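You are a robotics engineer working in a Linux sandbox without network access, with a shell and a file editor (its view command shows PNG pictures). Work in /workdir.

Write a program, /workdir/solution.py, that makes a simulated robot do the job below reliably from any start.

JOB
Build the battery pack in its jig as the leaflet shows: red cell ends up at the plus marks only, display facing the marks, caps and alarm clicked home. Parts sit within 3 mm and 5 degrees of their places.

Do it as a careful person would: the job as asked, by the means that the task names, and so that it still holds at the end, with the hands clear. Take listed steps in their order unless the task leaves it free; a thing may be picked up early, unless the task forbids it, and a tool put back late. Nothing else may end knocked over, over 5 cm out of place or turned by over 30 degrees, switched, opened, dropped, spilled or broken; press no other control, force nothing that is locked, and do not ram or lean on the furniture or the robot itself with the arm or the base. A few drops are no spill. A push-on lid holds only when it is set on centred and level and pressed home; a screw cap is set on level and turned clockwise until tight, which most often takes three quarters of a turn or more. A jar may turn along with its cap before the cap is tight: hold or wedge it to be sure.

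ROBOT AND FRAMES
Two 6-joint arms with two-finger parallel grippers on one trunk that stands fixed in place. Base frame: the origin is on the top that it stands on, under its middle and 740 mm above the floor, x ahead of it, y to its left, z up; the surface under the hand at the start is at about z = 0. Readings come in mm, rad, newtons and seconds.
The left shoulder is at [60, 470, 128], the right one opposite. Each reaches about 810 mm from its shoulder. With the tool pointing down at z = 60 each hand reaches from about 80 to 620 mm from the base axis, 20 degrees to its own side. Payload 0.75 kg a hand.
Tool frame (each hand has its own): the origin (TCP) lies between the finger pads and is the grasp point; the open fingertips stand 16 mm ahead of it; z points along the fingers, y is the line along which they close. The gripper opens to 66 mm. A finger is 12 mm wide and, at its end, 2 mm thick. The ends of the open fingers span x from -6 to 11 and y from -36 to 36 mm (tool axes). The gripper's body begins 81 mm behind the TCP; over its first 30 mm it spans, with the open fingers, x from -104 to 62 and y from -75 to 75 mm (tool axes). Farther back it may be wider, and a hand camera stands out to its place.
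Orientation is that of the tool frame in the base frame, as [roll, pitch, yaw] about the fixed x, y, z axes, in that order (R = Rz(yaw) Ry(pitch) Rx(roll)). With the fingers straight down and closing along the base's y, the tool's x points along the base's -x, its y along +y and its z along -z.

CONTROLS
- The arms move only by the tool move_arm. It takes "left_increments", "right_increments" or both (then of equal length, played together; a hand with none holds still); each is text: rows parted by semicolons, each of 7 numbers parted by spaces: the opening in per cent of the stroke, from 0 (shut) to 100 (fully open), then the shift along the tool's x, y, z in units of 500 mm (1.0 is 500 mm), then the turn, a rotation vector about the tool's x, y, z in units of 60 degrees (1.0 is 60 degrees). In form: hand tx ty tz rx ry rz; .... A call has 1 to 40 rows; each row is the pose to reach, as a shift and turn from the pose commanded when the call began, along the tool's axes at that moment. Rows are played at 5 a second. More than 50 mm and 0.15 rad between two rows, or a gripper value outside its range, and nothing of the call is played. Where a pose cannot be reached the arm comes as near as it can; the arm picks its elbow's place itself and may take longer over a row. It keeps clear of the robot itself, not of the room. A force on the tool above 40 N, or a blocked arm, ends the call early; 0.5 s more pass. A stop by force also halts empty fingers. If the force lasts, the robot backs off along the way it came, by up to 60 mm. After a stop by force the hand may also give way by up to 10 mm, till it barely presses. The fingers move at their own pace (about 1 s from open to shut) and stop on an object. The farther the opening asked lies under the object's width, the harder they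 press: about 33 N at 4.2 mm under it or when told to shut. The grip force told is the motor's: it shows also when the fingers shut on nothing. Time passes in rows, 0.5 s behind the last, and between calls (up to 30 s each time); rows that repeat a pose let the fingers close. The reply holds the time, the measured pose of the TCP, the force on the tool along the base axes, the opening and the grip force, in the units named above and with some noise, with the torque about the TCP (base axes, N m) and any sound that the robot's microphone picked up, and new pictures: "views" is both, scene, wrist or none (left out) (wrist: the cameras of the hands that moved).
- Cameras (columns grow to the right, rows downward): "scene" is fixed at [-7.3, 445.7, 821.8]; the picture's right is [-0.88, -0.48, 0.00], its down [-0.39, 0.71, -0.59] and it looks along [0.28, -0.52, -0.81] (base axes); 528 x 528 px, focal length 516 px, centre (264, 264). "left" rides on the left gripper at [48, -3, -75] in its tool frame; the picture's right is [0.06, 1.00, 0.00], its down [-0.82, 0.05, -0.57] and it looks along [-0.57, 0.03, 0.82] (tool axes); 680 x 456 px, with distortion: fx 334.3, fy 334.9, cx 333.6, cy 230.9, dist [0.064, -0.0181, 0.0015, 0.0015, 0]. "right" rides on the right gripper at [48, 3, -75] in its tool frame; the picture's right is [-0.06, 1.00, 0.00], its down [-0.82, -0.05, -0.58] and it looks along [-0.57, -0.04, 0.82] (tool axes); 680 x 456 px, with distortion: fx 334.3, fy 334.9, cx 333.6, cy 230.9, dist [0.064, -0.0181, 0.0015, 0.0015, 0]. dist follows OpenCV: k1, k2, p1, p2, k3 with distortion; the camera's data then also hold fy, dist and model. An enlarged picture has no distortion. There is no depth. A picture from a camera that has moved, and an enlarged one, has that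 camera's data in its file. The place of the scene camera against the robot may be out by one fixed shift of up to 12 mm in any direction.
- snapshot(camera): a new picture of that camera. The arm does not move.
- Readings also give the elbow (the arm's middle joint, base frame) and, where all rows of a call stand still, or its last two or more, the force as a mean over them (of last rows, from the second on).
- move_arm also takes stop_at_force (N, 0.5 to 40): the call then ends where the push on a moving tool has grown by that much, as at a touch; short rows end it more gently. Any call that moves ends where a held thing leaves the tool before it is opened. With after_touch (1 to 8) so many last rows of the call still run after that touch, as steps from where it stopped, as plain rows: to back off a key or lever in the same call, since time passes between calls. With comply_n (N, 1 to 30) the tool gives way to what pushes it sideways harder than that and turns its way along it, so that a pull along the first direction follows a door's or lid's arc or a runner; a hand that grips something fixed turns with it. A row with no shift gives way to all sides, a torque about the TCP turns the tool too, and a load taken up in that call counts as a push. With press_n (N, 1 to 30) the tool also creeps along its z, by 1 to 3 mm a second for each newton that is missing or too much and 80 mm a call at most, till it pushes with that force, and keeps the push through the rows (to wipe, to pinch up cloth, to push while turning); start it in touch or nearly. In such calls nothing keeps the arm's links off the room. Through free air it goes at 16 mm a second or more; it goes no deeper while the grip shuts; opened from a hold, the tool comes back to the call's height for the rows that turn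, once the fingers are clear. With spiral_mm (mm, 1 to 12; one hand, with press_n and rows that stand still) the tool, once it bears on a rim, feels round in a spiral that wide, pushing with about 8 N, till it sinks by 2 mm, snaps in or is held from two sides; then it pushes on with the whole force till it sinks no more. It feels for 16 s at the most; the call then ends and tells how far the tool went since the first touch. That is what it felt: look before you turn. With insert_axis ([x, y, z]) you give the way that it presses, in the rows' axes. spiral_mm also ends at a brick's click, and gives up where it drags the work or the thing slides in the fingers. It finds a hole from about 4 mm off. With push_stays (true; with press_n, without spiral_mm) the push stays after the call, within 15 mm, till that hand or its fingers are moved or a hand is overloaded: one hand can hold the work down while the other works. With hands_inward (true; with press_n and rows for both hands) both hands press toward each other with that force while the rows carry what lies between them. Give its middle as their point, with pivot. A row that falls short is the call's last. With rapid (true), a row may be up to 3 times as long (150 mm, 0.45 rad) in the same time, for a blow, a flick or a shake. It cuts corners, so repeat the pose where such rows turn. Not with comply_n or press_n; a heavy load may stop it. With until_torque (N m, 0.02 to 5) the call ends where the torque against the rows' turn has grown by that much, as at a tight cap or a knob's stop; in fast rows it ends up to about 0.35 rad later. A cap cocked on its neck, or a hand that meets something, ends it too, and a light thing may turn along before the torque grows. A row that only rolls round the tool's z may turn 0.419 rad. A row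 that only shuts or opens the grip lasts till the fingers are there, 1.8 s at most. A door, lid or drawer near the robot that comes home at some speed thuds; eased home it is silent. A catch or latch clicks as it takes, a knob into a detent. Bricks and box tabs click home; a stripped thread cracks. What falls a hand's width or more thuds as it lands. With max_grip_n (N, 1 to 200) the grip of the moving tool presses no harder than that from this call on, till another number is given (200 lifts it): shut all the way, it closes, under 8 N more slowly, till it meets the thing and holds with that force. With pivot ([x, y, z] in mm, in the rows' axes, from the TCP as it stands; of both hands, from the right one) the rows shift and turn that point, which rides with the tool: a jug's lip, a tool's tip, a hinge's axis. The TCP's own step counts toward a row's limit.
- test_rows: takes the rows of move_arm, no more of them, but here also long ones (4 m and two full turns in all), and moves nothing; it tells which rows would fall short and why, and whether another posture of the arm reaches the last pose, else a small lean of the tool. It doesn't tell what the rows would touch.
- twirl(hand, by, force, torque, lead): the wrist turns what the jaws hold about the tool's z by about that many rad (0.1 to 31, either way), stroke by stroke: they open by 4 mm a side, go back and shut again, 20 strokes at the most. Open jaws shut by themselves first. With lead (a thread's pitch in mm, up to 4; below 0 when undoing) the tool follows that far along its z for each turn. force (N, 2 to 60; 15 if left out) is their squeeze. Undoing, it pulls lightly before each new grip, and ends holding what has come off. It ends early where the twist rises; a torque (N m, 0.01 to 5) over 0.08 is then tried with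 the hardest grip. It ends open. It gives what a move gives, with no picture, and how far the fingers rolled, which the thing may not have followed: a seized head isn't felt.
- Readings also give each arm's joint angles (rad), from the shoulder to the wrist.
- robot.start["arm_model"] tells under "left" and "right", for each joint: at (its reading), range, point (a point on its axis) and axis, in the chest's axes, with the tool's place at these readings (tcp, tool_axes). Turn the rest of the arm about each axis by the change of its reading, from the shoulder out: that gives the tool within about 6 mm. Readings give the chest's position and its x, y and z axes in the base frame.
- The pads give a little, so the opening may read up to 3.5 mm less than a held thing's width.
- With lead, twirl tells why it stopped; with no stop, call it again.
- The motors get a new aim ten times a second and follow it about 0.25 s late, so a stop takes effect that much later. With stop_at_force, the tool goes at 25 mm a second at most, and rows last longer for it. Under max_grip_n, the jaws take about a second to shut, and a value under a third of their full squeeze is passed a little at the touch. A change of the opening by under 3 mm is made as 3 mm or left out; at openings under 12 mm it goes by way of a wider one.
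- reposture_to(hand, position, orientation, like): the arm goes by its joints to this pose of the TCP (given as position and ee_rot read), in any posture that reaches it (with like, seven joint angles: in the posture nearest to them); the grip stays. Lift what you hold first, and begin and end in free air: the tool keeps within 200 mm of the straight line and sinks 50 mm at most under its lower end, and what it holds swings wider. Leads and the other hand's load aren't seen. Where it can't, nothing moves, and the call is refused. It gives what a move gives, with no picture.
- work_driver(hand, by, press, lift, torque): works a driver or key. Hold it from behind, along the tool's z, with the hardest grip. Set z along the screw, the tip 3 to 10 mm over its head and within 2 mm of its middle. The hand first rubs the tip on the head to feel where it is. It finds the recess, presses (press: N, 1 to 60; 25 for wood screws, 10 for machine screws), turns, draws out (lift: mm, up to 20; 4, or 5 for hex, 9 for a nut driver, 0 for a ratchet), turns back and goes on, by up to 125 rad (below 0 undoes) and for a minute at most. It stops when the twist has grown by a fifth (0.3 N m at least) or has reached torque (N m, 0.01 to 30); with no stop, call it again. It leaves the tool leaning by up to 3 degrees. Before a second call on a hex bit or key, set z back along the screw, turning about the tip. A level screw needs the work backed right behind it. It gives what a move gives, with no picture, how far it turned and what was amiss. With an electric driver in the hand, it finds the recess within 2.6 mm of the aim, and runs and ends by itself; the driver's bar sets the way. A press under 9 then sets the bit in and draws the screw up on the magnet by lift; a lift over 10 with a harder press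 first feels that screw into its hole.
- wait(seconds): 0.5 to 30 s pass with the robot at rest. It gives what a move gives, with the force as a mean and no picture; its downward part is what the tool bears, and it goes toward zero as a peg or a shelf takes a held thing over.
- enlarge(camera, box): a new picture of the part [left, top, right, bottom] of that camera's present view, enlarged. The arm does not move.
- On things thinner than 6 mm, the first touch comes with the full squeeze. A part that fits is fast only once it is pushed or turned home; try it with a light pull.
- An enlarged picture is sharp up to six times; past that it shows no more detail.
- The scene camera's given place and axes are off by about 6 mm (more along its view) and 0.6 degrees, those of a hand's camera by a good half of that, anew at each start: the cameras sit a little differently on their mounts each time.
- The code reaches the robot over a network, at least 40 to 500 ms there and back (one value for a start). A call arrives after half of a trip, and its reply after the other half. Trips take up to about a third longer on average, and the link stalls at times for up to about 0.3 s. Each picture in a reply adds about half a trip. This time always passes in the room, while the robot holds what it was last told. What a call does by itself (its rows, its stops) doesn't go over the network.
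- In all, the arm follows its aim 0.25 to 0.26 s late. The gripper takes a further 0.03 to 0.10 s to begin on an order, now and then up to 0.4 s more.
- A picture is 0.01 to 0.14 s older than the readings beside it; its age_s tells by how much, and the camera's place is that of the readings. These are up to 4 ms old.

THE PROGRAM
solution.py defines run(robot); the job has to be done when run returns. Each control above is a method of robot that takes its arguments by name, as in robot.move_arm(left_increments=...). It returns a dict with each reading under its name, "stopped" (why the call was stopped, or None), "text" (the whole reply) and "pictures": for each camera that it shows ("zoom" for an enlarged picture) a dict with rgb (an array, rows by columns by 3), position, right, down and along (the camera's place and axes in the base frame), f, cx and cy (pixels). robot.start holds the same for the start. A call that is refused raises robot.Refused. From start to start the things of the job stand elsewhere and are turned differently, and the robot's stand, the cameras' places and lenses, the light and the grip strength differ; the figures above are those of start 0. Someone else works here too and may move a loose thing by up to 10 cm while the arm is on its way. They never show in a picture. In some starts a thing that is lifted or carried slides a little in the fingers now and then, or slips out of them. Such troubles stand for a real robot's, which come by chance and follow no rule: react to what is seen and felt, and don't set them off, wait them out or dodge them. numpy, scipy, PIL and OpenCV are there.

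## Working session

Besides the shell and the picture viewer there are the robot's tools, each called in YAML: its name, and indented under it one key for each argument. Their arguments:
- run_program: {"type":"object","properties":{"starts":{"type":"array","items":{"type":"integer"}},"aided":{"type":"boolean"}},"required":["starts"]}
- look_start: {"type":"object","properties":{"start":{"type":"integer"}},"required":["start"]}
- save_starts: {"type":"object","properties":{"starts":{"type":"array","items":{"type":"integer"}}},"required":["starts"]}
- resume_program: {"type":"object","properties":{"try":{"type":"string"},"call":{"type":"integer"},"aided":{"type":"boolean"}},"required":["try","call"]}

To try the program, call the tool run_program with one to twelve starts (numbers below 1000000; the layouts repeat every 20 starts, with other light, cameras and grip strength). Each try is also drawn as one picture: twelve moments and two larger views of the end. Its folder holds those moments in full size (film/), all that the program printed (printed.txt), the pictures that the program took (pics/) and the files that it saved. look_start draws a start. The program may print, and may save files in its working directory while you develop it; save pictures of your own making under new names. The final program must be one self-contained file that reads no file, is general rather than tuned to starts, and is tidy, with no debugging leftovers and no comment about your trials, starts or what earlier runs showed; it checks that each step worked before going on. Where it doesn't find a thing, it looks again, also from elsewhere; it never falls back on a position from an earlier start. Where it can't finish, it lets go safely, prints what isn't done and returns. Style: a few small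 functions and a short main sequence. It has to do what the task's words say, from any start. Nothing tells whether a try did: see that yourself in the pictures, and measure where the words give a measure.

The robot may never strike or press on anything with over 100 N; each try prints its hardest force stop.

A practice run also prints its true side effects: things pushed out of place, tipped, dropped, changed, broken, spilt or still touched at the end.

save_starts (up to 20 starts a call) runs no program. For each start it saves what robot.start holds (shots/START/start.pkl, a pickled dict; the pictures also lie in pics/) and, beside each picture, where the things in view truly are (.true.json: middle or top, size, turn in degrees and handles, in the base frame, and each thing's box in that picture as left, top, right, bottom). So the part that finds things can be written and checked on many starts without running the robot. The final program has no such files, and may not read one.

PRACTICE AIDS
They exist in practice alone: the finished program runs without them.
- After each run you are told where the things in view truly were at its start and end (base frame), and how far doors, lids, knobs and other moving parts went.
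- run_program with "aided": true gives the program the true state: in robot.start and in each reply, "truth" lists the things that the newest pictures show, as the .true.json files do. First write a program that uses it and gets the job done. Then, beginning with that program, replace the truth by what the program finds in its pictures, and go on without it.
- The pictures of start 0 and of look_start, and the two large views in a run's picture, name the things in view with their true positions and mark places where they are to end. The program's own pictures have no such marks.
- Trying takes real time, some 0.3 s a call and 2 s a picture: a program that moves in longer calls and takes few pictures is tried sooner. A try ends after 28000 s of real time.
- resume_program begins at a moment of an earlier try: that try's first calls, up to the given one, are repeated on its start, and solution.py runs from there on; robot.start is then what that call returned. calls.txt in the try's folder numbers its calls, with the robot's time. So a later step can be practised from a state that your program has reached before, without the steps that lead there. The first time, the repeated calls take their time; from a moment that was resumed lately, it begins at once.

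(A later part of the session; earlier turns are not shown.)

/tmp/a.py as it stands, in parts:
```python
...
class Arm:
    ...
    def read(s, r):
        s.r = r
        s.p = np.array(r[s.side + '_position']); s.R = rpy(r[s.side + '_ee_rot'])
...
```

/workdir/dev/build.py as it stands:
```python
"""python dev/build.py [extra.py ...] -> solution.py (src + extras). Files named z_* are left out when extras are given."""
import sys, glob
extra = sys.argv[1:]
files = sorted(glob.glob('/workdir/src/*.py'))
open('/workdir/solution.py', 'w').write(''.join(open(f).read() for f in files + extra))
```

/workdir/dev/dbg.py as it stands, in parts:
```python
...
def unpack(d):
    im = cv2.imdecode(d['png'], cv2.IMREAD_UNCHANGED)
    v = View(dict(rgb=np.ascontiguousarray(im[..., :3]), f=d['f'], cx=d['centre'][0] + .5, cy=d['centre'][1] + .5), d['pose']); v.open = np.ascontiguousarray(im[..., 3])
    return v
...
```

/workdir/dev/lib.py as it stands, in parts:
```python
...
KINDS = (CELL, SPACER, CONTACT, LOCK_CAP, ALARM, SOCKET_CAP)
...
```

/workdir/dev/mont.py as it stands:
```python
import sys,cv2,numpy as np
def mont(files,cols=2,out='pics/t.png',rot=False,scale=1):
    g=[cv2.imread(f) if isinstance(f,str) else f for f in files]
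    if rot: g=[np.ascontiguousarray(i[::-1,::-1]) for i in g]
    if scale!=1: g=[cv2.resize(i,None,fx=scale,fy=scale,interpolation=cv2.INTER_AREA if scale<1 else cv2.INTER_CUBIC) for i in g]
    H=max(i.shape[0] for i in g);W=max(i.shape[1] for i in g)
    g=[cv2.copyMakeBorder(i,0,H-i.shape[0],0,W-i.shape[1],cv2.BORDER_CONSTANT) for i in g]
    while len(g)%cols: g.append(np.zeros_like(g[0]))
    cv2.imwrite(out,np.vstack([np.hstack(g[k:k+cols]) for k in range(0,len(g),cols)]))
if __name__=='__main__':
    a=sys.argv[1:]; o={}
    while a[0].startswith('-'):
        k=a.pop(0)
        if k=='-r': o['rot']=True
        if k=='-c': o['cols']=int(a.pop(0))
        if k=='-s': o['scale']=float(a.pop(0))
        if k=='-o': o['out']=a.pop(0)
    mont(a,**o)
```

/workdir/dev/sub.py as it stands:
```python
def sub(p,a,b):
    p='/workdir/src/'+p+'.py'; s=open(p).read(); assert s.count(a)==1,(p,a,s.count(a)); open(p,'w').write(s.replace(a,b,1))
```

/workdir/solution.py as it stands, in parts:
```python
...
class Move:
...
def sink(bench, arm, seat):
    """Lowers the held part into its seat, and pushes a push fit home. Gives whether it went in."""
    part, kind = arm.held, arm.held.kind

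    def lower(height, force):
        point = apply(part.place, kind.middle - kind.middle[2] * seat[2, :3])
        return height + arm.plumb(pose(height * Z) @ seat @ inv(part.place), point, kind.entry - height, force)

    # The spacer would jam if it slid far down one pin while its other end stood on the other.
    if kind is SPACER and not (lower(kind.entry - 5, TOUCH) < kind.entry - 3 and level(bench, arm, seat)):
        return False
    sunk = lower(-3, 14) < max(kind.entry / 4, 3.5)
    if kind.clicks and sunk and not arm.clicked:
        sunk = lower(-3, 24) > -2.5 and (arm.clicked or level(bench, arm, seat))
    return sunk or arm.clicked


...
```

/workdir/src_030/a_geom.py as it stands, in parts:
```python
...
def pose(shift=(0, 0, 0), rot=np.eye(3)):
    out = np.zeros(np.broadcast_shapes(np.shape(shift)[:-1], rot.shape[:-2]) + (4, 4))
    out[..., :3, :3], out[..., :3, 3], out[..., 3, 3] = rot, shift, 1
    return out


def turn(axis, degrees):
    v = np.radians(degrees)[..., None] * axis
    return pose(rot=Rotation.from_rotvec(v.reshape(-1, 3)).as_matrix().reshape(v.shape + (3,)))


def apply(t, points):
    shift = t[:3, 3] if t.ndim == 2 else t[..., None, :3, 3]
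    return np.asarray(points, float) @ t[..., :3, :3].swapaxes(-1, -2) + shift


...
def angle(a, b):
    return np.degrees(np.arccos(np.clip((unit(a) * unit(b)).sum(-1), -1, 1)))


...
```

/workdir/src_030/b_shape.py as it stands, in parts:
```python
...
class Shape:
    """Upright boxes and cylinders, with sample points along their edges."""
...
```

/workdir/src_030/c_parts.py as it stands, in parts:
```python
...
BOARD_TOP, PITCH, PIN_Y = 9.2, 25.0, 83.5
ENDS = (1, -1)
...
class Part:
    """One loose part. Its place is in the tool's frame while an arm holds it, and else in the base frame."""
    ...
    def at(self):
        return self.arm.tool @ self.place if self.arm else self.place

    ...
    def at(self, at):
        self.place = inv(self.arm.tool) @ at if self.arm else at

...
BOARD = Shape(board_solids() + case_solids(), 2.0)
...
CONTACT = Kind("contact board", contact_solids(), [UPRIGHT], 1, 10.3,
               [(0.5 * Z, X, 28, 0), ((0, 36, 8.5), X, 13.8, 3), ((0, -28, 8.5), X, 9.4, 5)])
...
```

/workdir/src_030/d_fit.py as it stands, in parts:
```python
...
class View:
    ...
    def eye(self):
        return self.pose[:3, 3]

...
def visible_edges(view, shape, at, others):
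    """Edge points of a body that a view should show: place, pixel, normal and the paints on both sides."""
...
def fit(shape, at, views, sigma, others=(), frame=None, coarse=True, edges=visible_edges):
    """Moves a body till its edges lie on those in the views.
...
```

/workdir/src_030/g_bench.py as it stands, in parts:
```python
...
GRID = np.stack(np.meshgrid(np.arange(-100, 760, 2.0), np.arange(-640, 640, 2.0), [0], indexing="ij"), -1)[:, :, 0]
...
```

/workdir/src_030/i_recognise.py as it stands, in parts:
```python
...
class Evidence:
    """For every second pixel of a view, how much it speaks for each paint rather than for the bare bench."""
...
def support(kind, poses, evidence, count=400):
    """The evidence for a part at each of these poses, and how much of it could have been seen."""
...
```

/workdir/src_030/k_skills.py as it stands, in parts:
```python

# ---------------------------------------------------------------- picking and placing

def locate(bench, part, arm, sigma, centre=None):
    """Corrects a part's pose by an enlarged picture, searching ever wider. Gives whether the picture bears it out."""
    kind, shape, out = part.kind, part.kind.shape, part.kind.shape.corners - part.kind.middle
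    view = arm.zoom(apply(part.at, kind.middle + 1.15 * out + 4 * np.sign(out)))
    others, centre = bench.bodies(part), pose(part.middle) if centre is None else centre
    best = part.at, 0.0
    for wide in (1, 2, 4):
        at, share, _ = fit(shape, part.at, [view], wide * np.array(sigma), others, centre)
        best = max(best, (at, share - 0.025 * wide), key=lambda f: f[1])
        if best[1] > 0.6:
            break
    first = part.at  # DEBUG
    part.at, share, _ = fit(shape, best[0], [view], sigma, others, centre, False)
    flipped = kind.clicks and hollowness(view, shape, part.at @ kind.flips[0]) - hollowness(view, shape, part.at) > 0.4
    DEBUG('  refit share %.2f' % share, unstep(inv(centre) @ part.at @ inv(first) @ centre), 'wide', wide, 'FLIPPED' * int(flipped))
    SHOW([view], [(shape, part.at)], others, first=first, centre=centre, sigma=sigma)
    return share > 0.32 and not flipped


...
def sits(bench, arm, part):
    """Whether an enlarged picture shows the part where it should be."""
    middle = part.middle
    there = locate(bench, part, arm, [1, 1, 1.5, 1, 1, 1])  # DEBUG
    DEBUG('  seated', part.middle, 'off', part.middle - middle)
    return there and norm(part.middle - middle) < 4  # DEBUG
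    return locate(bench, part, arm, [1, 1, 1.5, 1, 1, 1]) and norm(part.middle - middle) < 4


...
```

View /tmp/m.png

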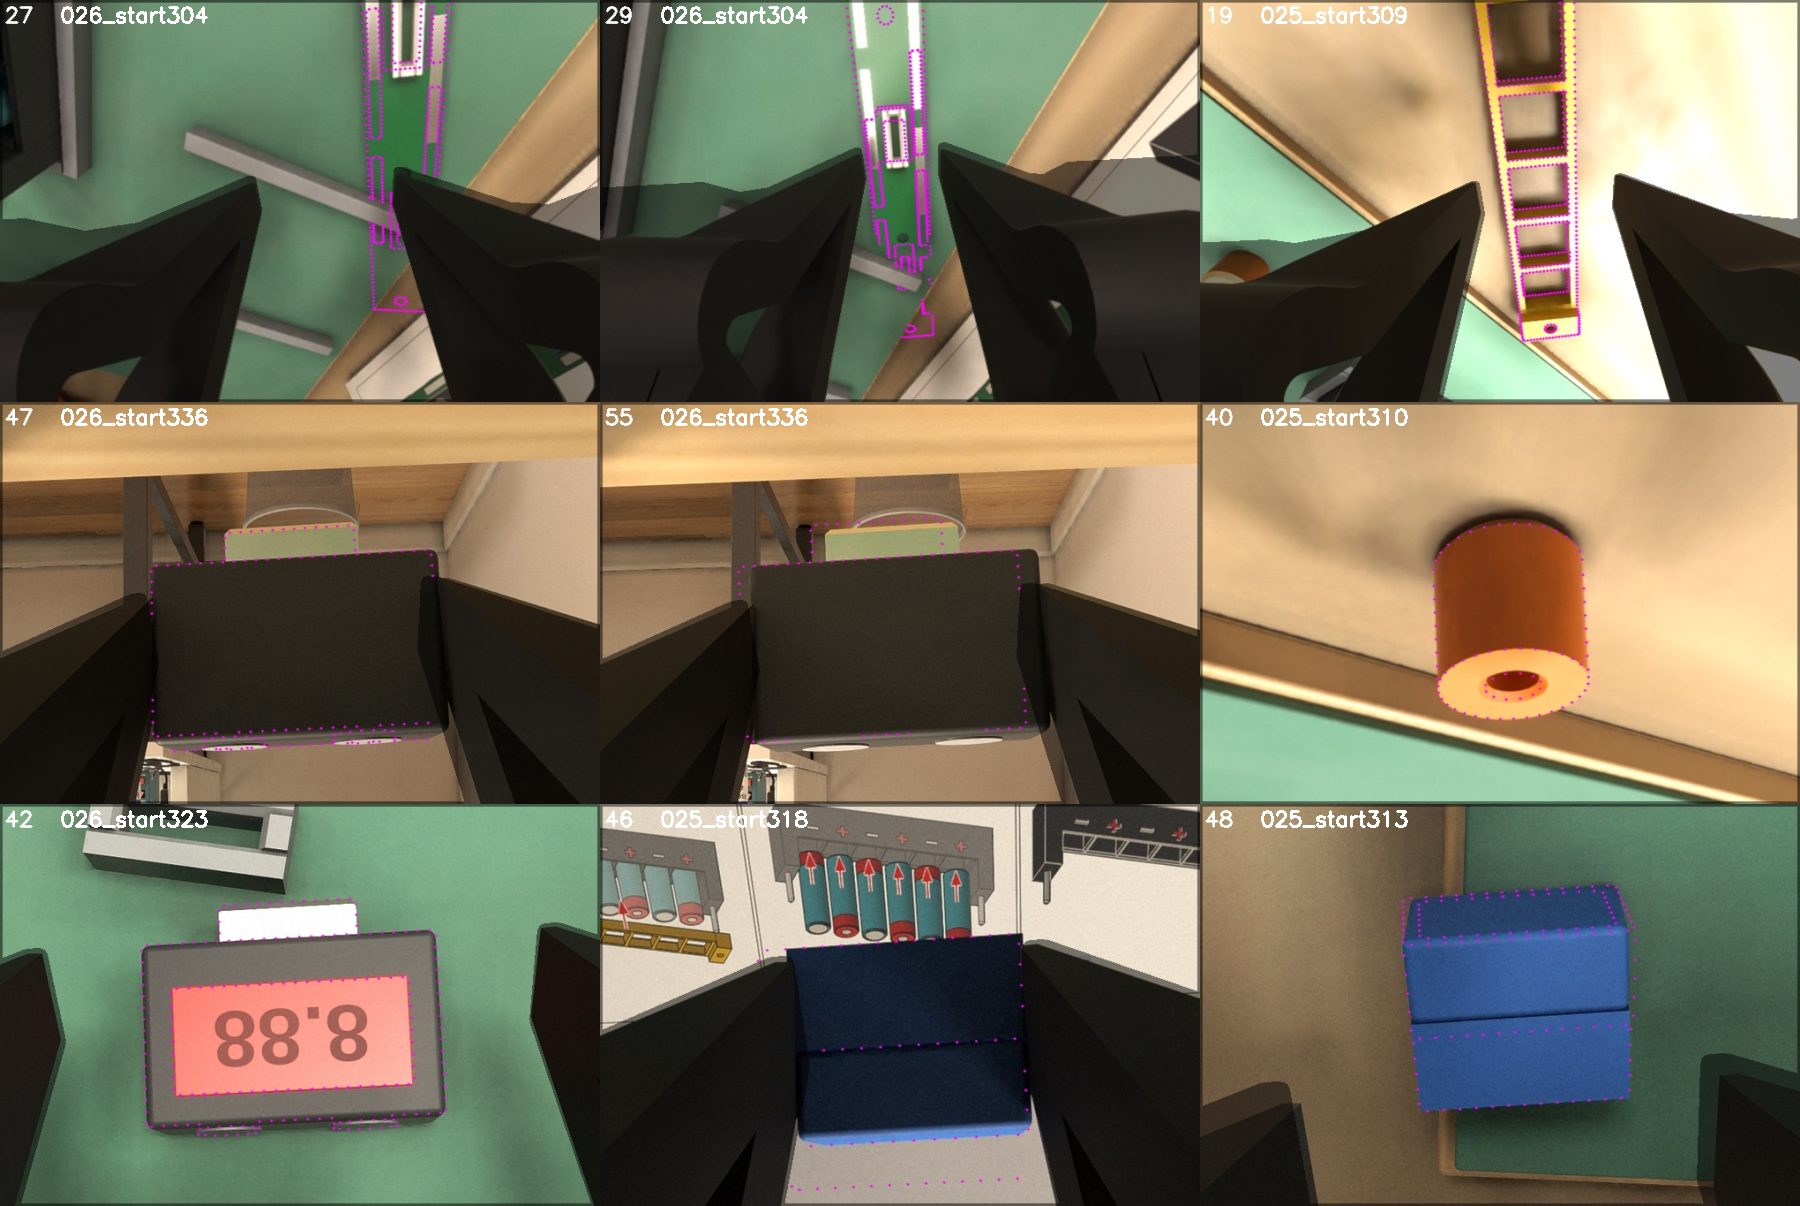

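```bash
cd /workdir && cat > dev/alias.py <<'EOF'
"""For stored close-ups of long parts: edge share, edge count and colour support at slid poses."""
exec(open('/workdir/dev/lib.py').read())
import re, multiprocessing as mp
cv2.setNumThreads(1)
jobs=[]
for f in sorted(glob.glob('runs/02[3-8]*/debug.txt')):
    L=[l for l in open(f) if not l.startswith('    step')]; kind=state=None; cells=0
    for i,l in enumerate(L):
        if l.startswith('MOVE'): kind,state=re.match(r'MOVE ([a-z ]+)',l).group(1).strip(),'pick'
        if 'gripped' in l: state='hand'
        if l.startswith('  left'): state='after'
        if l.startswith('  refit share') and kind in ('spacer','contact board','cell'):
            jobs.append((kind,state,f[:-9]+'show%03d.pkl'%int(L[i+1].strip()[6:-1])))
KK={k.name:k for k in KINDS}; SH={}
def shape(solids):
    key=(len(solids),tuple(solids[0]))
    if key not in SH: SH[key]=BOARD if len(solids)==len(BOARD.solids) else Shape(solids)
    return SH[key]
class B(Bench):
    def __init__(s,others):
        s.others=others; s.board=[a for sh,a in others if sh is BOARD][0]; s.clutter=np.zeros(GRID.shape[:2])
    def bodies(s,*but): return s.others
def load(path):
    d=pickle.load(open(path,'rb')); return unpack(d['view']),d['bodies'][0][1],[(shape(s),a) for s,a in d['others']],d
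OFFS=np.arange(-4,5)*25.0
def job(j):
    name,state,path=j; kind=KK[name]; view,at,others,d=load(path)
    if name=='cell' and abs(at[2,2])>0.7: return None
    axis=Z if name=='cell' else Y; offs=OFFS*(0.5 if name=='cell' else 1)
    ev=Evidence(B(others),view); out=[]
    for o in offs:
        a=at@pose(o*axis); a,sh,_=fit(kind.shape,a,[view],d['sigma'],others,d['centre'])
        n=len(visible_edges(view,kind.shape,a,others)[0])
        out.append((sh,n,*np.ravel(support(kind,a[None],[ev])),*np.ravel(support(kind,(at@pose(o*axis))[None],[ev]))))
    return j,np.array(out)
if __name__=='__main__':
    with mp.get_context('fork').Pool(2) as P: R=[r for r in P.imap(job,jobs) if r]
    pickle.dump(R,open('dev/alias.pkl','wb')); print(len(R))
EOF
time timeout 570 python dev/alias.py
```

```text
227
real	3m16.693s
user	6m22.778s
sys	0m1.554s
```

```bash
cd /workdir && python - <<'EOF'
import pickle, numpy as np, collections
np.set_printoptions(precision=2, suppress=True, linewidth=170)
R=pickle.load(open('dev/alias.pkl','rb')); G=collections.defaultdict(list)
for j,o in R: G[j[:2]].append((j[2],o))
for k,v in sorted(G.items()):
    v=[x for x in v if x[1][4,0]>0.3 and not ('026_start304' in x[0] and x[1][4,0]<0.4)]
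    A=np.array([o for _,o in v]); print(k,len(A))
    sh,n,sup,seen,sup0=A[...,0],A[...,1],A[...,2],A[...,3],A[...,4]
    for name,m in (('share',sh),('count*(sh-.3)',n*(sh-.3)/n[:,4:5]),('support0',sup0/seen[:,4:5])):
        d=m[:,4:5]-m
        print('   %-14s true min %.2f med %.2f | lead min'%(name,m[:,4].min(),np.median(m[:,4])),d.min(0),'med',np.median(d,0))
    print('   max alias share',sh.max(0))
for j,o in R:
    if '026_start304' in j[2] and j[0]=='contact board': print(j[1:],'\n',o[:,[0,1,4]].T)
EOF
```

```text
('cell', 'hand') 4
   share          true min 0.82 med 0.84 | lead min [0.55 0.67 0.63 0.43 0.   0.23 0.5  0.58 0.66] med [0.74 0.73 0.65 0.51 0.   0.4  0.61 0.65 0.71]
   count*(sh-.3)  true min 0.52 med 0.54 | lead min [0.53 0.59 0.59 0.42 0.   0.25 0.5  0.6  0.66] med [0.62 0.63 0.64 0.52 0.   0.4  0.61 0.64 0.7 ]
   support0       true min 0.66 med 0.89 | lead min [1.26 0.69 0.56 0.43 0.   0.25 0.49 0.66 0.66] med [1.43 1.16 1.24 0.78 0.   0.42 0.63 0.69 0.88]
   max alias share [0.27 0.15 0.23 0.39 0.85 0.61 0.33 0.25 0.18]
('cell', 'pick') 11
   share          true min 0.72 med 0.80 | lead min [0.38 0.4  0.35 0.26 0.   0.25 0.33 0.41 0.61] med [0.74 0.6  0.57 0.47 0.   0.48 0.55 0.57 0.65]
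   count*(sh-.3)  true min 0.42 med 0.50 | lead min [0.41 0.41 0.39 0.27 0.   0.31 0.38 0.44 0.54] med [0.7  0.6  0.57 0.47 0.   0.49 0.55 0.57 0.57]
   support0       true min 0.70 med 0.85 | lead min [0.93 0.72 0.46 0.4  0.   0.27 0.53 0.74 0.84] med [1.13 1.02 0.75 0.54 0.   0.41 0.59 0.84 1.1 ]
   max alias share [0.34 0.33 0.37 0.46 0.87 0.52 0.43 0.36 0.18]
('contact board', 'after') 27
   share          true min 0.56 med 0.78 | lead min [0.11 0.11 0.   0.19 0.   0.29 0.22 0.37 0.39] med [0.22 0.26 0.14 0.25 0.   0.36 0.36 0.47 0.52]
   count*(sh-.3)  true min 0.26 med 0.48 | lead min [0.2  0.17 0.15 0.23 0.   0.27 0.28 0.35 0.37] med [0.44 0.4  0.28 0.3  0.   0.35 0.36 0.5  0.55]
   support0       true min 0.25 med 0.89 | lead min [-0.16 -0.45  0.23  0.09  0.    0.54  0.45  0.56  0.65] med [0.31 0.36 0.6  0.45 0.   0.78 1.18 1.55 1.78]
   max alias share [0.61 0.57 0.69 0.57 0.95 0.64 0.73 0.57 0.56]
('contact board', 'hand') 23
   share          true min 0.67 med 0.79 | lead min [0.2  0.24 0.16 0.24 0.   0.27 0.24 0.37 0.33] med [0.24 0.29 0.2  0.28 0.   0.37 0.39 0.51 0.55]
   count*(sh-.3)  true min 0.37 med 0.49 | lead min [0.37 0.36 0.28 0.3  0.   0.33 0.35 0.46 0.47] med [0.45 0.42 0.33 0.33 0.   0.36 0.39 0.52 0.56]
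   support0       true min 0.08 med 0.45 | lead min [0.17 0.07 0.09 0.22 0.   0.37 0.26 0.4  0.45] med [0.71 0.83 0.86 0.73 0.   0.76 1.21 1.15 0.91]
   max alias share [0.62 0.56 0.64 0.58 0.91 0.6  0.63 0.5  0.54]
('contact board', 'pick') 27
   share          true min 0.63 med 0.78 | lead min [0.08 0.11 0.02 0.19 0.   0.28 0.22 0.38 0.37] med [0.3  0.3  0.18 0.27 0.   0.35 0.37 0.5  0.54]
   count*(sh-.3)  true min 0.33 med 0.48 | lead min [0.31 0.25 0.17 0.23 0.   0.27 0.32 0.42 0.43] med [0.45 0.4  0.3  0.32 0.   0.34 0.37 0.5  0.55]
   support0       true min -0.35 med 0.17 | lead min [-0.21 -0.05  0.07  0.15  0.    0.35  0.37  0.39  0.27] med [0.26 0.4  0.48 0.43 0.   0.51 0.62 0.72 0.69]
   max alias share [0.62 0.56 0.66 0.57 0.93 0.62 0.71 0.55 0.55]
('spacer', 'after') 23
   share          true min 0.53 med 0.71 | lead min [-0.   -0.04 -0.04 -0.03  0.   -0.01 -0.12 -0.08 -0.02] med [0.45 0.4  0.32 0.19 0.   0.05 0.06 0.11 0.22]
   count*(sh-.3)  true min 0.23 med 0.41 | lead min [0.16 0.09 0.03 0.03 0.   0.03 0.01 0.08 0.18] med [0.46 0.4  0.28 0.15 0.   0.11 0.18 0.26 0.36]
   support0       true min 0.91 med 1.00 | lead min [0.63 0.26 0.17 0.17 0.   0.19 0.28 0.45 0.74] med [0.91 0.81 0.62 0.35 0.   0.36 0.5  0.68 0.88]
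   max alias share [0.7  0.74 0.73 0.83 0.89 0.77 0.72 0.71 0.68]
('spacer', 'hand') 78
   share          true min 0.65 med 0.78 | lead min [ 0.08  0.03 -0.02 -0.01  0.   -0.02 -0.07 -0.05  0.11] med [0.44 0.33 0.25 0.11 0.   0.04 0.06 0.12 0.27]
   count*(sh-.3)  true min 0.35 med 0.48 | lead min [0.29 0.19 0.08 0.03 0.   0.01 0.05 0.15 0.3 ] med [0.44 0.33 0.22 0.08 0.   0.09 0.19 0.31 0.41]
   support0       true min 0.36 med 0.98 | lead min [ 0.48  0.05  0.07 -0.    0.   -0.23 -0.04  0.1   0.32] med [0.92 0.82 0.59 0.32 0.   0.29 0.54 0.73 0.89]
   max alias share [0.67 0.73 0.8  0.8  0.84 0.79 0.77 0.72 0.59]
('spacer', 'pick') 29
   share          true min 0.37 med 0.66 | lead min [ 0.09  0.05  0.01  0.01  0.   -0.01 -0.03 -0.03  0.05] med [0.34 0.27 0.21 0.11 0.   0.05 0.09 0.15 0.24]
   count*(sh-.3)  true min 0.07 med 0.36 | lead min [0.17 0.17 0.1  0.04 0.   0.   0.06 0.03 0.07] med [0.34 0.27 0.2  0.09 0.   0.1  0.18 0.25 0.33]
   support0       true min -0.22 med 0.98 | lead min [ 0.35  0.48  0.32  0.16  0.   -0.11 -0.24 -0.24 -0.12] med [0.99 0.86 0.69 0.33 0.   0.37 0.59 0.8  1.02]
   max alias share [0.59 0.67 0.69 0.73 0.82 0.78 0.74 0.69 0.58]
('pick', 'runs/026_start304/show027.pkl') 
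 [[  0.06   0.06   0.16   0.21   0.34   0.46   0.46   0.84   0.52]
 [482.   555.   620.   648.   554.   465.   417.   303.   107.  ]
 [ -0.27  -0.22  -0.24  -0.29  -0.1    0.02   0.12   0.18   0.05]]
('pick', 'runs/026_start304/show028.pkl') 
 [[  0.07   0.14   0.19   0.18   0.36   0.46   0.49   0.86   0.46]
 [416.   489.   538.   687.   679.   729.   661.   565.   404.  ]
 [ -0.32  -0.3   -0.4   -0.35  -0.24  -0.16   0.04   0.19   0.03]]
('pick', 'runs/026_start304/show029.pkl') 
 [[  0.12   0.21   0.23   0.2    0.37   0.44   0.47   0.83   0.43]
 [231.   181.   565.   589.   657.   785.   714.   599.   427.  ]
 [ -0.29  -0.35  -0.41  -0.41  -0.28  -0.13  -0.02   0.12  -0.03]]
('pick', 'runs/026_start304/show030.pkl') 
 [[  0.17   0.38   0.47   0.54   0.89   0.54   0.63   0.51   0.45]
 [430.   372.   639.   738.   793.   836.   637.   518.   342.  ]
 [ -0.21  -0.11   0.06   0.22   0.66   0.21   0.31   0.22   0.1 ]]
('hand', 'runs/026_start304/show031.pkl') 
 [[  0.27   0.32   0.44   0.48   0.87   0.51   0.52   0.37   0.35]
 [421.   617.   662.   698.   705.   683.   471.   370.   287.  ]
 [ -0.05  -0.03  -0.02   0.21   0.77   0.23   0.39   0.2    0.09]]
('after', 'runs/026_start304/show032.pkl') 
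 [[  0.15   0.27   0.48   0.51   0.88   0.53   0.62   0.49   0.42]
 [474.   558.   609.   748.   818.   811.   636.   510.   338.  ]
 [ -0.17  -0.05   0.05   0.22   0.53   0.19   0.28   0.2    0.1 ]]
```

```bash
cd /workdir && python - <<'EOF'
import pickle, numpy as np, collections
np.set_printoptions(precision=2, suppress=True, linewidth=170)
R=pickle.load(open('dev/alias.pkl','rb')); G=collections.defaultdict(list)
for j,o in R: G[j[:2]].append((j[2],o))
for k,v in sorted(G.items()):
    v=[x for x in v if x[1][4,0]>0.3 and not ('026_start304' in x[0] and x[1][4,0]<0.4)]
    A=np.array([o for _,o in v]); print(k,len(A))
    sh,n,sup,seen=A[...,0],A[...,1],A[...,2],A[...,3]
    for c in (0.15,0.3):
      for w in (0,0.1,0.25):
        m=n*(sh-c)/n[:,4:5]+w*sup/(seen[:,4:5]+0.05)
        d=np.delete(m[:,4:5]-m,4,1).min(1)
        print('   c',c,'w',w,np.percentile(d,[0,5,25,50]),v[d.argmin()][0])
EOF
```

```text
('cell', 'hand') 4
   c 0.15 w 0 [0.26 0.28 0.35 0.4 ] runs/025_start304/show019.pkl
   c 0.15 w 0.1 [0.28 0.3  0.37 0.41] runs/025_start304/show019.pkl
   c 0.15 w 0.25 [0.31 0.33 0.39 0.43] runs/025_start304/show019.pkl
   c 0.3 w 0 [0.25 0.27 0.35 0.4 ] runs/025_start304/show019.pkl
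   c 0.3 w 0.1 [0.27 0.29 0.37 0.41] runs/025_start304/show019.pkl
   c 0.3 w 0.25 [0.3  0.32 0.39 0.43] runs/025_start304/show019.pkl
('cell', 'pick') 11
   c 0.15 w 0 [0.29 0.3  0.37 0.47] runs/026_start304/show016.pkl
   c 0.15 w 0.1 [0.31 0.31 0.4  0.51] runs/026_start304/show016.pkl
   c 0.15 w 0.25 [0.33 0.34 0.44 0.53] runs/026_start304/show016.pkl
   c 0.3 w 0 [0.27 0.28 0.32 0.47] runs/026_start304/show016.pkl
   c 0.3 w 0.1 [0.29 0.3  0.35 0.51] runs/026_start304/show016.pkl
   c 0.3 w 0.25 [0.32 0.32 0.39 0.53] runs/026_start304/show016.pkl
('contact board', 'after') 27
   c 0.15 w 0 [0.19 0.22 0.27 0.33] runs/026_start336/show031.pkl
   c 0.15 w 0.1 [0.21 0.26 0.32 0.37] runs/026_start336/show031.pkl
   c 0.15 w 0.25 [0.18 0.29 0.34 0.42] runs/026_start336/show031.pkl
   c 0.3 w 0 [0.15 0.17 0.23 0.28] runs/026_start336/show031.pkl
   c 0.3 w 0.1 [0.15 0.19 0.27 0.33] runs/026_start336/show031.pkl
   c 0.3 w 0.25 [0.12 0.23 0.3  0.36] runs/026_start336/show031.pkl
('contact board', 'hand') 23
   c 0.15 w 0 [0.28 0.29 0.32 0.33] runs/025_start310/show030.pkl
   c 0.15 w 0.1 [0.32 0.35 0.38 0.39] runs/025_start310/show030.pkl
   c 0.15 w 0.25 [0.37 0.39 0.45 0.48] runs/025_start302/show028.pkl
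   c 0.3 w 0 [0.28 0.3  0.31 0.32] runs/025_start310/show030.pkl
   c 0.3 w 0.1 [0.31 0.33 0.37 0.38] runs/025_start302/show028.pkl
   c 0.3 w 0.25 [0.33 0.41 0.43 0.46] runs/025_start302/show028.pkl
('contact board', 'pick') 27
   c 0.15 w 0 [0.24 0.24 0.31 0.32] runs/026_start337/show025.pkl
   c 0.15 w 0.1 [0.27 0.27 0.34 0.36] runs/025_start310/show029.pkl
   c 0.15 w 0.25 [0.31 0.31 0.38 0.42] runs/025_start310/show029.pkl
   c 0.3 w 0 [0.17 0.18 0.27 0.3 ] runs/025_start314/show025.pkl
   c 0.3 w 0.1 [0.2  0.21 0.3  0.33] runs/026_start337/show025.pkl
   c 0.3 w 0.25 [0.24 0.26 0.33 0.39] runs/026_start337/show025.pkl
('spacer', 'after') 23
   c 0.15 w 0 [0.04 0.05 0.1  0.13] runs/025_start309/show024.pkl
   c 0.15 w 0.1 [0.05 0.07 0.13 0.16] runs/025_start309/show024.pkl
   c 0.15 w 0.25 [0.07 0.09 0.16 0.2 ] runs/025_start309/show024.pkl
   c 0.3 w 0 [0.01 0.03 0.08 0.11] runs/025_start309/show024.pkl
   c 0.3 w 0.1 [0.03 0.04 0.1  0.14] runs/025_start309/show024.pkl
   c 0.3 w 0.25 [0.06 0.07 0.14 0.18] runs/025_start309/show024.pkl
('spacer', 'hand') 78
   c 0.15 w 0 [0.02 0.03 0.05 0.07] runs/025_start314/show023.pkl
   c 0.15 w 0.1 [0.01 0.02 0.07 0.09] runs/026_start337/show022.pkl
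   c 0.15 w 0.25 [-0.02  0.01  0.09  0.12] runs/026_start337/show022.pkl
   c 0.3 w 0 [0.01 0.02 0.04 0.07] runs/025_start314/show023.pkl
   c 0.3 w 0.1 [0.   0.01 0.06 0.09] runs/025_start314/show023.pkl
   c 0.3 w 0.25 [-0.03 -0.01  0.08  0.12] runs/026_start337/show022.pkl
('spacer', 'pick') 29
   c 0.15 w 0 [0.02 0.05 0.07 0.07] runs/025_start309/show019.pkl
   c 0.15 w 0.1 [0.01 0.08 0.09 0.1 ] runs/025_start309/show019.pkl
   c 0.15 w 0.25 [-0.01  0.07  0.13  0.14] runs/025_start309/show019.pkl
   c 0.3 w 0 [0.   0.04 0.07 0.09] runs/025_start309/show019.pkl
   c 0.3 w 0.1 [-0.01  0.05  0.08  0.11] runs/025_start309/show019.pkl
   c 0.3 w 0.25 [-0.03  0.05  0.11  0.15] runs/025_start309/show019.pkl
```

```bash
cd /workdir && cat > /tmp/e.py <<'EOF'
exec(open('/workdir/dev/sub.py').read())
sub('k_skills', '''def locate(bench, part, arm, sigma, centre=None):
''', '''def best_lookalike(view, kind, at, sigma, others, centre):
    """A long part looks much the same slid along or turned round. Gives the pose with the most edges for it."""
    size = np.ptp(kind.shape.bounds, axis=0)
    axis, best = np.eye(3)[size.argmax()], (at, 0.0)
    if size.max() > 50 and abs(at[2, :3] @ axis) < 0.7:
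        for k, yaw in product(range(-4, 5), (0, 180) if kind is CONTACT else (0,)):
            way, share, _ = fit(kind.shape, at @ pose(k * PITCH * axis) @ turn(Z, yaw), [view], sigma, others, centre)
            worth = (share - 0.2 + 0.03 * (k == yaw == 0)) * (share > FOUND)
            best = max(best, (way, worth * len(visible_edges(view, kind.shape, way, others)[0])), key=lambda f: f[1])
    return best[0]


def locate(bench, part, arm, sigma, centre=None):
''')
sub('k_skills', '''    part.at, share, _ = fit(shape, best[0], [view], sigma, others, centre, False)
''', '''    at = best_lookalike(view, kind, best[0], 2 * np.array(sigma), others, centre)
    part.at, share, _ = fit(shape, at, [view], sigma, others, centre, False)
''')
sub('k_skills', "return share > 0.32 and not flipped", "return share > FOUND and not flipped")
sub('k_skills', '''picking and placing

''', '''picking and placing

FOUND = 0.32  # the share of a part's edges that a picture has to show


''')
EOF
python /tmp/e.py && cat > dev/alias2.py <<'EOF'
"""The real locate on stored close-ups, from true, slid and turned starts."""
exec(open('/workdir/dev/alias.py').read().split("OFFS=")[0])
def DEBUG(*a): pass
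def job(j):
    name,state,path=j; kind=KK[name]; view,at,others,d=load(path)
    if name=='cell' and abs(at[2,2])>0.7: return None
    if fit(kind.shape,at,[view],d['sigma'],others,d['centre'],False)[1]<0.3: return None
    if '026_start304' in path and path[-7:-4] in ('027','028','029'): return None
    rng=np.random.default_rng(abs(hash(path))%2**31); axis=Z if name=='cell' else Y
    class A: zoom=staticmethod(lambda p:view)
    out=[]
    for how in ('true','slid','slid')+(('turned',) if name=='contact board' else ()):
        o=0 if how=='true' else rng.uniform(-100,100)*(0.5 if name=='cell' else 1) if state=='pick' else rng.choice([-75,-50,-25,25,50,75])+rng.normal()
        if name=='cell' and abs(o)>60: o/=3
        start=d['first']@pose(o*axis)@turn(Z,180*(how=='turned'))
        p=Part(kind,start); ok=locate(B(others),p,A,d['sigma'],d['centre'] if state=='hand' else None)
        e=norm(p.middle-apply(at,kind.middle)); turned=angle(p.at[:3,:3]@axis,at[:3,:3]@axis)
        out.append((how,o,bool(ok),e,turned))
    return j,out
if __name__=='__main__':
    with mp.get_context('fork').Pool(2) as P: R=[r for r in P.imap(job,jobs) if r]
    pickle.dump(R,open('dev/alias2.pkl','wb'))
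    import collections; C=collections.Counter()
    for j,out in R:
        for how,o,ok,e,t in out:
            res='rejected' if not ok else 'right' if e<2.5 and t<4 else 'WRONG'
            C[j[0],j[1],how,res]+=1
            if res=='WRONG' or how=='true' and res!='right': print(j,how,'%.0f'%o,res,'%.1f %.0f'%(e,t))
    for k in sorted(C): print(k,C[k])
EOF
time python dev/alias2.py > /tmp/alias2.txt 2>&1; cat /tmp/alias2.txt
```

```text
multiprocessing.pool.RemoteTraceback: 
"""
Traceback (most recent call last):
  File "/workdir/dev/alias2.py", line 16, in job
    p=Part(kind,start); ok=locate(B(others),p,A,d['sigma'],d['centre'] if state=='hand' else None)
                           ~~~~~~^^^^^^^^^^^^^^^^^^^^^^^^^^^^^^^^^^^^^^^^^^^^^^^^^^^^^^^^^^^^^^^^^
  File "<string>", line 20, in locate
AttributeError: 'B' object has no attribute 'eye'
"""

The above exception was the direct cause of the following exception:

Traceback (most recent call last):
  File "/workdir/dev/alias2.py", line 21, in <module>
    with mp.get_context('fork').Pool(2) as P: R=[r for r in P.imap(job,jobs) if r]
                                                            ~~~~~~^^^^^^^^^^
AttributeError: 'B' object has no attribute 'eye'
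real	0m1.183s
user	0m1.394s
sys	0m0.195s
```

```bash
cd /workdir && sed -i "s#^def DEBUG(\*a): pass#def DEBUG(*a): pass\nexec(open('/workdir/src/k_skills.py').read())#" dev/alias2.py && time python dev/alias2.py > /tmp/alias2.txt 2>&1; cat /tmp/alias2.txt
```

```text
Still running in the background as job /tmp/bash_jobs.1000/89a90f78bba1 (pid 18729).
```

```bash
cd /workdir; cat /tmp/bash_jobs.1000/89a90f78bba1/rc 2>/dev/null; cat /tmp/bash_jobs.1000/89a90f78bba1/stderr; cat /tmp/alias2.txt; ps aux | grep alias2 | head -4; sed -n 1,42p src/k_skills.py; md5sum solution.py
```

```text
0

real	12m49.673s
user	25m18.196s
sys	0m1.458s
('contact board', 'after', 'runs/025_start302/show029.pkl') slid -75 WRONG 9.3 1
('spacer', 'pick', 'runs/025_start309/show019.pkl') slid 28 WRONG 25.0 0
('spacer', 'after', 'runs/025_start309/show024.pkl') slid 25 WRONG 25.0 0
('contact board', 'hand', 'runs/025_start310/show030.pkl') slid -73 WRONG 10.7 173
('contact board', 'after', 'runs/025_start310/show031.pkl') slid -76 WRONG 42.1 178
('spacer', 'hand', 'runs/025_start314/show022.pkl') slid -25 WRONG 25.0 0
('spacer', 'hand', 'runs/025_start314/show023.pkl') slid 25 WRONG 25.0 0
('spacer', 'hand', 'runs/025_start318/show020.pkl') slid -23 WRONG 25.0 0
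('contact board', 'hand', 'runs/026_start323/show028.pkl') slid -25 WRONG 5.1 2
('spacer', 'pick', 'runs/026_start332/show019.pkl') slid 93 WRONG 50.0 0
('spacer', 'after', 'runs/026_start332/show022.pkl') slid 76 WRONG 25.1 0
('cell', 'hand', 'slid', 'right') 8
('cell', 'hand', 'true', 'right') 4
('cell', 'pick', 'slid', 'right') 22
('cell', 'pick', 'true', 'right') 11
('contact board', 'after', 'slid', 'WRONG') 2
('contact board', 'after', 'slid', 'right') 52
('contact board', 'after', 'true', 'right') 27
('contact board', 'after', 'turned', 'right') 27
('contact board', 'hand', 'slid', 'WRONG') 2
('contact board', 'hand', 'slid', 'right') 44
('contact board', 'hand', 'true', 'right') 23
('contact board', 'hand', 'turned', 'right') 23
('contact board', 'pick', 'slid', 'right') 54
('contact board', 'pick', 'true', 'right') 27
('contact board', 'pick', 'turned', 'right') 27
('spacer', 'after', 'slid', 'WRONG') 2
('spacer', 'after', 'slid', 'right') 44
('spacer', 'after', 'true', 'right') 23
('spacer', 'hand', 'slid', 'WRONG') 3
('spacer', 'hand', 'slid', 'right') 153
('spacer', 'hand', 'true', 'right') 78
('spacer', 'pick', 'slid', 'WRONG') 2
('spacer', 'pick', 'slid', 'right') 56
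('spacer', 'pick', 'true', 'right') 29
agent    20556  0.0  0.0   3772  2384 ?        R    16:47   0:00 grep alias2


# ---------------------------------------------------------------- picking and placing

FOUND = 0.32  # the share of a part's edges that a picture has to show


def best_lookalike(view, kind, at, sigma, others, centre):
    """A long part looks much the same slid along or turned round. Gives the pose with the most edges for it."""
    size = np.ptp(kind.shape.bounds, axis=0)
    axis, best = np.eye(3)[size.argmax()], (at, 0.0)
    if size.max() > 50 and abs(at[2, :3] @ axis) < 0.7:
        for k, yaw in product(range(-4, 5), (0, 180) if kind is CONTACT else (0,)):
            way, share, _ = fit(kind.shape, at @ pose(k * PITCH * axis) @ turn(Z, yaw), [view], sigma, others, centre)
            worth = (share - 0.2 + 0.03 * (k == yaw == 0)) * (share > FOUND)
            best = max(best, (way, worth * len(visible_edges(view, kind.shape, way, others)[0])), key=lambda f: f[1])
    return best[0]


def locate(bench, part, arm, sigma, centre=None):
    """Corrects a part's pose by an enlarged picture, searching ever wider. Gives whether the picture bears it out."""
    kind, shape, out = part.kind, part.kind.shape, part.kind.shape.corners - part.kind.middle
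    view = arm.zoom(apply(part.at, kind.middle + 1.15 * out + 4 * np.sign(out)))
    others, centre = bench.bodies(part), pose(part.middle) if centre is None else centre
    best = part.at, 0.0
    for wide in (1, 2, 4):
        at, share, _ = fit(shape, part.at, [view], wide * np.array(sigma), others, centre)
        best = max(best, (at, share - 0.025 * wide), key=lambda f: f[1])
        if best[1] > 0.6:
            break
    first = part.at  # DEBUG
    at = best_lookalike(view, kind, best[0], 2 * np.array(sigma), others, centre)
    part.at, share, _ = fit(shape, at, [view], sigma, others, centre, False)
    flipped = kind.clicks and hollowness(view, shape, part.at @ kind.flips[0]) - hollowness(view, shape, part.at) > 0.4
    DEBUG('  refit share %.2f' % share, unstep(inv(centre) @ part.at @ inv(first) @ centre), 'wide', wide, 'FLIPPED' * int(flipped))
    SHOW([view], [(shape, part.at)], others, first=first, centre=centre, sigma=sigma)
    return share > FOUND and not flipped


def inspect(bench, part):
    """Looks at a part from nearby and from several sides, to make sure where it is and how it lies."""
    kind, wide, close = part.kind, [], []
49d71ad0f6e2b720d35904fd54199514  solution.py
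```

```bash
cd /workdir && cat > /tmp/s.py <<'EOF'
exec(open('/workdir/dev/alias.py').read().split("OFFS=")[0])
import collections
def DEBUG(*a): pass
exec(open('/workdir/src/k_skills.py').read())
C=collections.defaultdict(list)
for name,state,path in jobs:
    if state!='after': continue
    d=pickle.load(open(path,'rb')); at=d['bodies'][0][1]; k=KK[name]
    size=np.ptp(k.shape.bounds,axis=0); ends=k.middle+np.outer(ENDS,np.eye(3)[size.argmax()]*size.max()/2)
    C[name].append((norm(apply(at-d['first'],k.middle)),norm(apply(at-d['first'],k.shape.corners),axis=1).max(),norm(apply(at-d['first'],ends),axis=1).max(),path))
for k,v in C.items():
    a=np.array([x[:3] for x in v]); print(k,len(a),'middle',np.percentile(a[:,0],[50,90,100]),'corners',np.percentile(a[:,1],[50,90,100]),'ends',np.percentile(a[:,2],[50,90,100]))
    for x in sorted(v,key=lambda x:-x[1])[:4]: print('    ',np.array(x[:3]),x[3])
EOF
python /tmp/s.py
```

```text
cell 138 middle [0.93 1.43 2.04] corners [1.07 1.59 3.1 ] ends [1.03 1.54 2.93]
     [1.78 3.1  2.93] runs/025_start318/show003.pkl
     [1.16 2.33 2.16] runs/026_start337/show003.pkl
     [2.04 2.1  2.1 ] runs/025_start309/show006.pkl
     [1.32 2.03 1.92] runs/025_start309/show003.pkl
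spacer 23 middle [1.31 2.21 2.59] corners [1.56 2.67 2.98] ends [1.48 2.65 2.84]
     [1.76 2.98 2.84] runs/028_start401/show023.pkl
     [2.59 2.87 2.74] runs/025_start310/show028.pkl
     [2.28 2.7  2.68] runs/026_start325/show032.pkl
     [2.46 2.55 2.54] runs/026_start335/show037.pkl
contact board 27 middle [1.05 1.71 2.69] corners [1.42 2.48 6.35] ends [1.37 2.42 6.24]
     [0.96 6.35 6.24] runs/026_start335/show041.pkl
     [0.47 5.34 5.18] runs/026_start325/show036.pkl
     [2.69 2.84 2.81] runs/026_start325/show041.pkl
     [2.09 2.25 2.16] runs/025_start308/show029.pkl
```

```bash
cd /workdir && for x in "026_start335 41" "026_start325 36"; do set -- $x; grep -v "^    step\|kept off" runs/$1/debug.txt | grep -B7 -A6 "show $2\]" | cut -c1-140; echo; done
```

```text
  sight right share 0.69 [-1.12  0.48  0.19 -0.19  0.03  0.02] [0.37 0.34 0.27 0.08 0.1  0.11]
  refit share 0.83 [-0.34  1.13  0.03  0.36 -0.04 -0.01] wide 1 
  [show 39]
  left 4.1 False
  [show 40]
  sight right share 0.73 [-0.75  0.04  0.46 -0.21  0.03  0.05] [0.34 0.3  0.24 0.08 0.09 0.1 ]
  refit share 0.80 [-0.25 -0.2  -0.48 -0.14 -3.57  0.15] wide 1 
  [show 41]
  left -0.8 False
  refit share 0.75 [-0.47 -0.05 -0.87 -0.37 -0.23 -0.05] wide 1 
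  [show 42]
  seated [284.27 -19.67  91.28] off [-0.47 -0.05 -0.87]
  sight right share 0.70 [-3.63 -0.7   0.17 -0.1   0.41 -0.02] [0.63 0.61 0.5  0.07 0.11 0.09]
  sight right share 0.00  

  sight right share 0.69 [-1.77 -0.66  0.44 -0.03 -0.04 -0.03] [0.34 0.31 0.25 0.08 0.09 0.1 ]
  refit share 0.81 [0.41 1.68 1.63 0.11 0.57 0.06] wide 1 
  [show 34]
  left 4.2 False
  [show 35]
  sight right share 0.69 [-1.68 -1.2   0.06 -0.13 -0.08 -0.07] [0.29 0.29 0.23 0.08 0.08 0.09]
  refit share 0.77 [-0.17  0.15 -0.14  0.41 -3.17  0.42] wide 1 
  [show 36]
  left 9.4 False
  [show 37]
  sight right share 0.64 [-1.77 -1.3  -0.26 -0.13  0.03 -0.06] [0.32 0.27 0.23 0.07 0.1  0.09]
  refit share 0.79 [-0.31 -0.28 -0.21 -0.02  0.53  0.17] wide 1 
  [show 38]
  left 9.7 False
```

```bash
cd /workdir && python - <<'EOF'
import re,glob,collections,numpy as np
np.set_printoptions(precision=1, suppress=True, linewidth=170)
C=collections.defaultdict(list)
for f in sorted(glob.glob('runs/02[0-8]*/debug.txt')):
    for l in open(f):
        if l.startswith('MOVE'): kind=re.match(r'MOVE ([a-z ]+)',l).group(1).strip()
        m=re.match(r'  left (-?[\d.]+) (\w+)',l)
        if m: C[kind].append(float(m.group(1)))
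for k,v in C.items():
    v=np.sort(v); print(k,len(v),v if k in('contact board','spacer') else (np.percentile(v,[0,5,50,90]),v[v>2]))
EOF
cat > /tmp/e.py <<'EOF'
exec(open('/workdir/dev/sub.py').read())
sub('k_skills', '''    middle = part.middle
    there = locate(bench, part, arm, [1, 1, 1.5, 1, 1, 1])  # DEBUG
    DEBUG('  seated', part.middle, 'off', part.middle - middle)
    return there and norm(part.middle - middle) < 4  # DEBUG
    return locate(bench, part, arm, [1, 1, 1.5, 1, 1, 1]) and norm(part.middle - middle) < 4
''', '''    seat = part.at
    there = locate(bench, part, arm, [1, 1, 1.5, 1, 1, 1])
    DEBUG('  seated', part.middle, 'off', norm(apply(part.at - seat, part.kind.shape.corners), axis=1).max())
    return there and norm(apply(part.at - seat, part.kind.shape.corners), axis=1).max() < 5
''')
EOF
python /tmp/e.py; cat dev/final.py
```

```text
cell 156 (array([-2.1, -1.4, -0.3,  0.2]), array([], dtype=float64))
spacer 29 [-1.3 -1.1 -1.1 -1.  -0.9 -0.8 -0.7 -0.5 -0.4 -0.4 -0.3 -0.2 -0.1 -0.1  0.1  0.1  0.1  0.2  0.2  0.2  0.3  0.4  0.6  0.8  1.2  1.2 26.6 27.4 27.6]
contact board 30 [-1.8 -1.6 -1.  -1.  -0.8 -0.8 -0.8 -0.8 -0.8 -0.7 -0.7 -0.7 -0.7 -0.7 -0.6 -0.6 -0.6 -0.6 -0.5 -0.4 -0.3 -0.3 -0.3 -0.1  0.1  0.2  4.1  4.2  9.4  9.7]
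lock cap 53 (array([-1.5, -1.1, -0.2,  0.8]), array([6.6]))
alarm 27 (array([-1.4, -1.1, -0.1,  0.4]), array([4.6]))
socket cap 26 (array([-2.6, -2. ,  0.3,  1.6]), array([3.6]))
"""python dev/final.py -> solution.py from src, without the debugging calls."""
import glob, re, ast
text = ''.join(open(f).read() for f in sorted(glob.glob('/workdir/src/*.py')))
lines = [l for l in text.split('\n') if not re.match(r'\s*(DEBUG|SHOW|STEP|TRACE)\(', l) and '# DEBUG' not in l]
text = '\n'.join(lines)
ast.parse(text)
assert not re.search(r'DEBUG|SHOW|TRACE|\bSTEP\b|\btime\.', text)
open('/workdir/solution.py', 'w').write(text)
for i, l in enumerate(lines, 1):
    if len(l) > 120: print(i, len(l), l.strip())
print(len(lines), 'lines')
```

```bash
cd /workdir && cat > /tmp/e.py <<'EOF'
exec(open('/workdir/dev/sub.py').read())
sub('k_skills', "sunk = lower(-3, 14) < max(kind.entry / 4, 3.5)", "sunk = lower(-3, 14) < (3.5 if kind.clicks else kind.entry / 4)")
EOF
python /tmp/e.py; python dev/build.py dev/dbg.py; wc -l solution.py
```

```text
1638 solution.py
```

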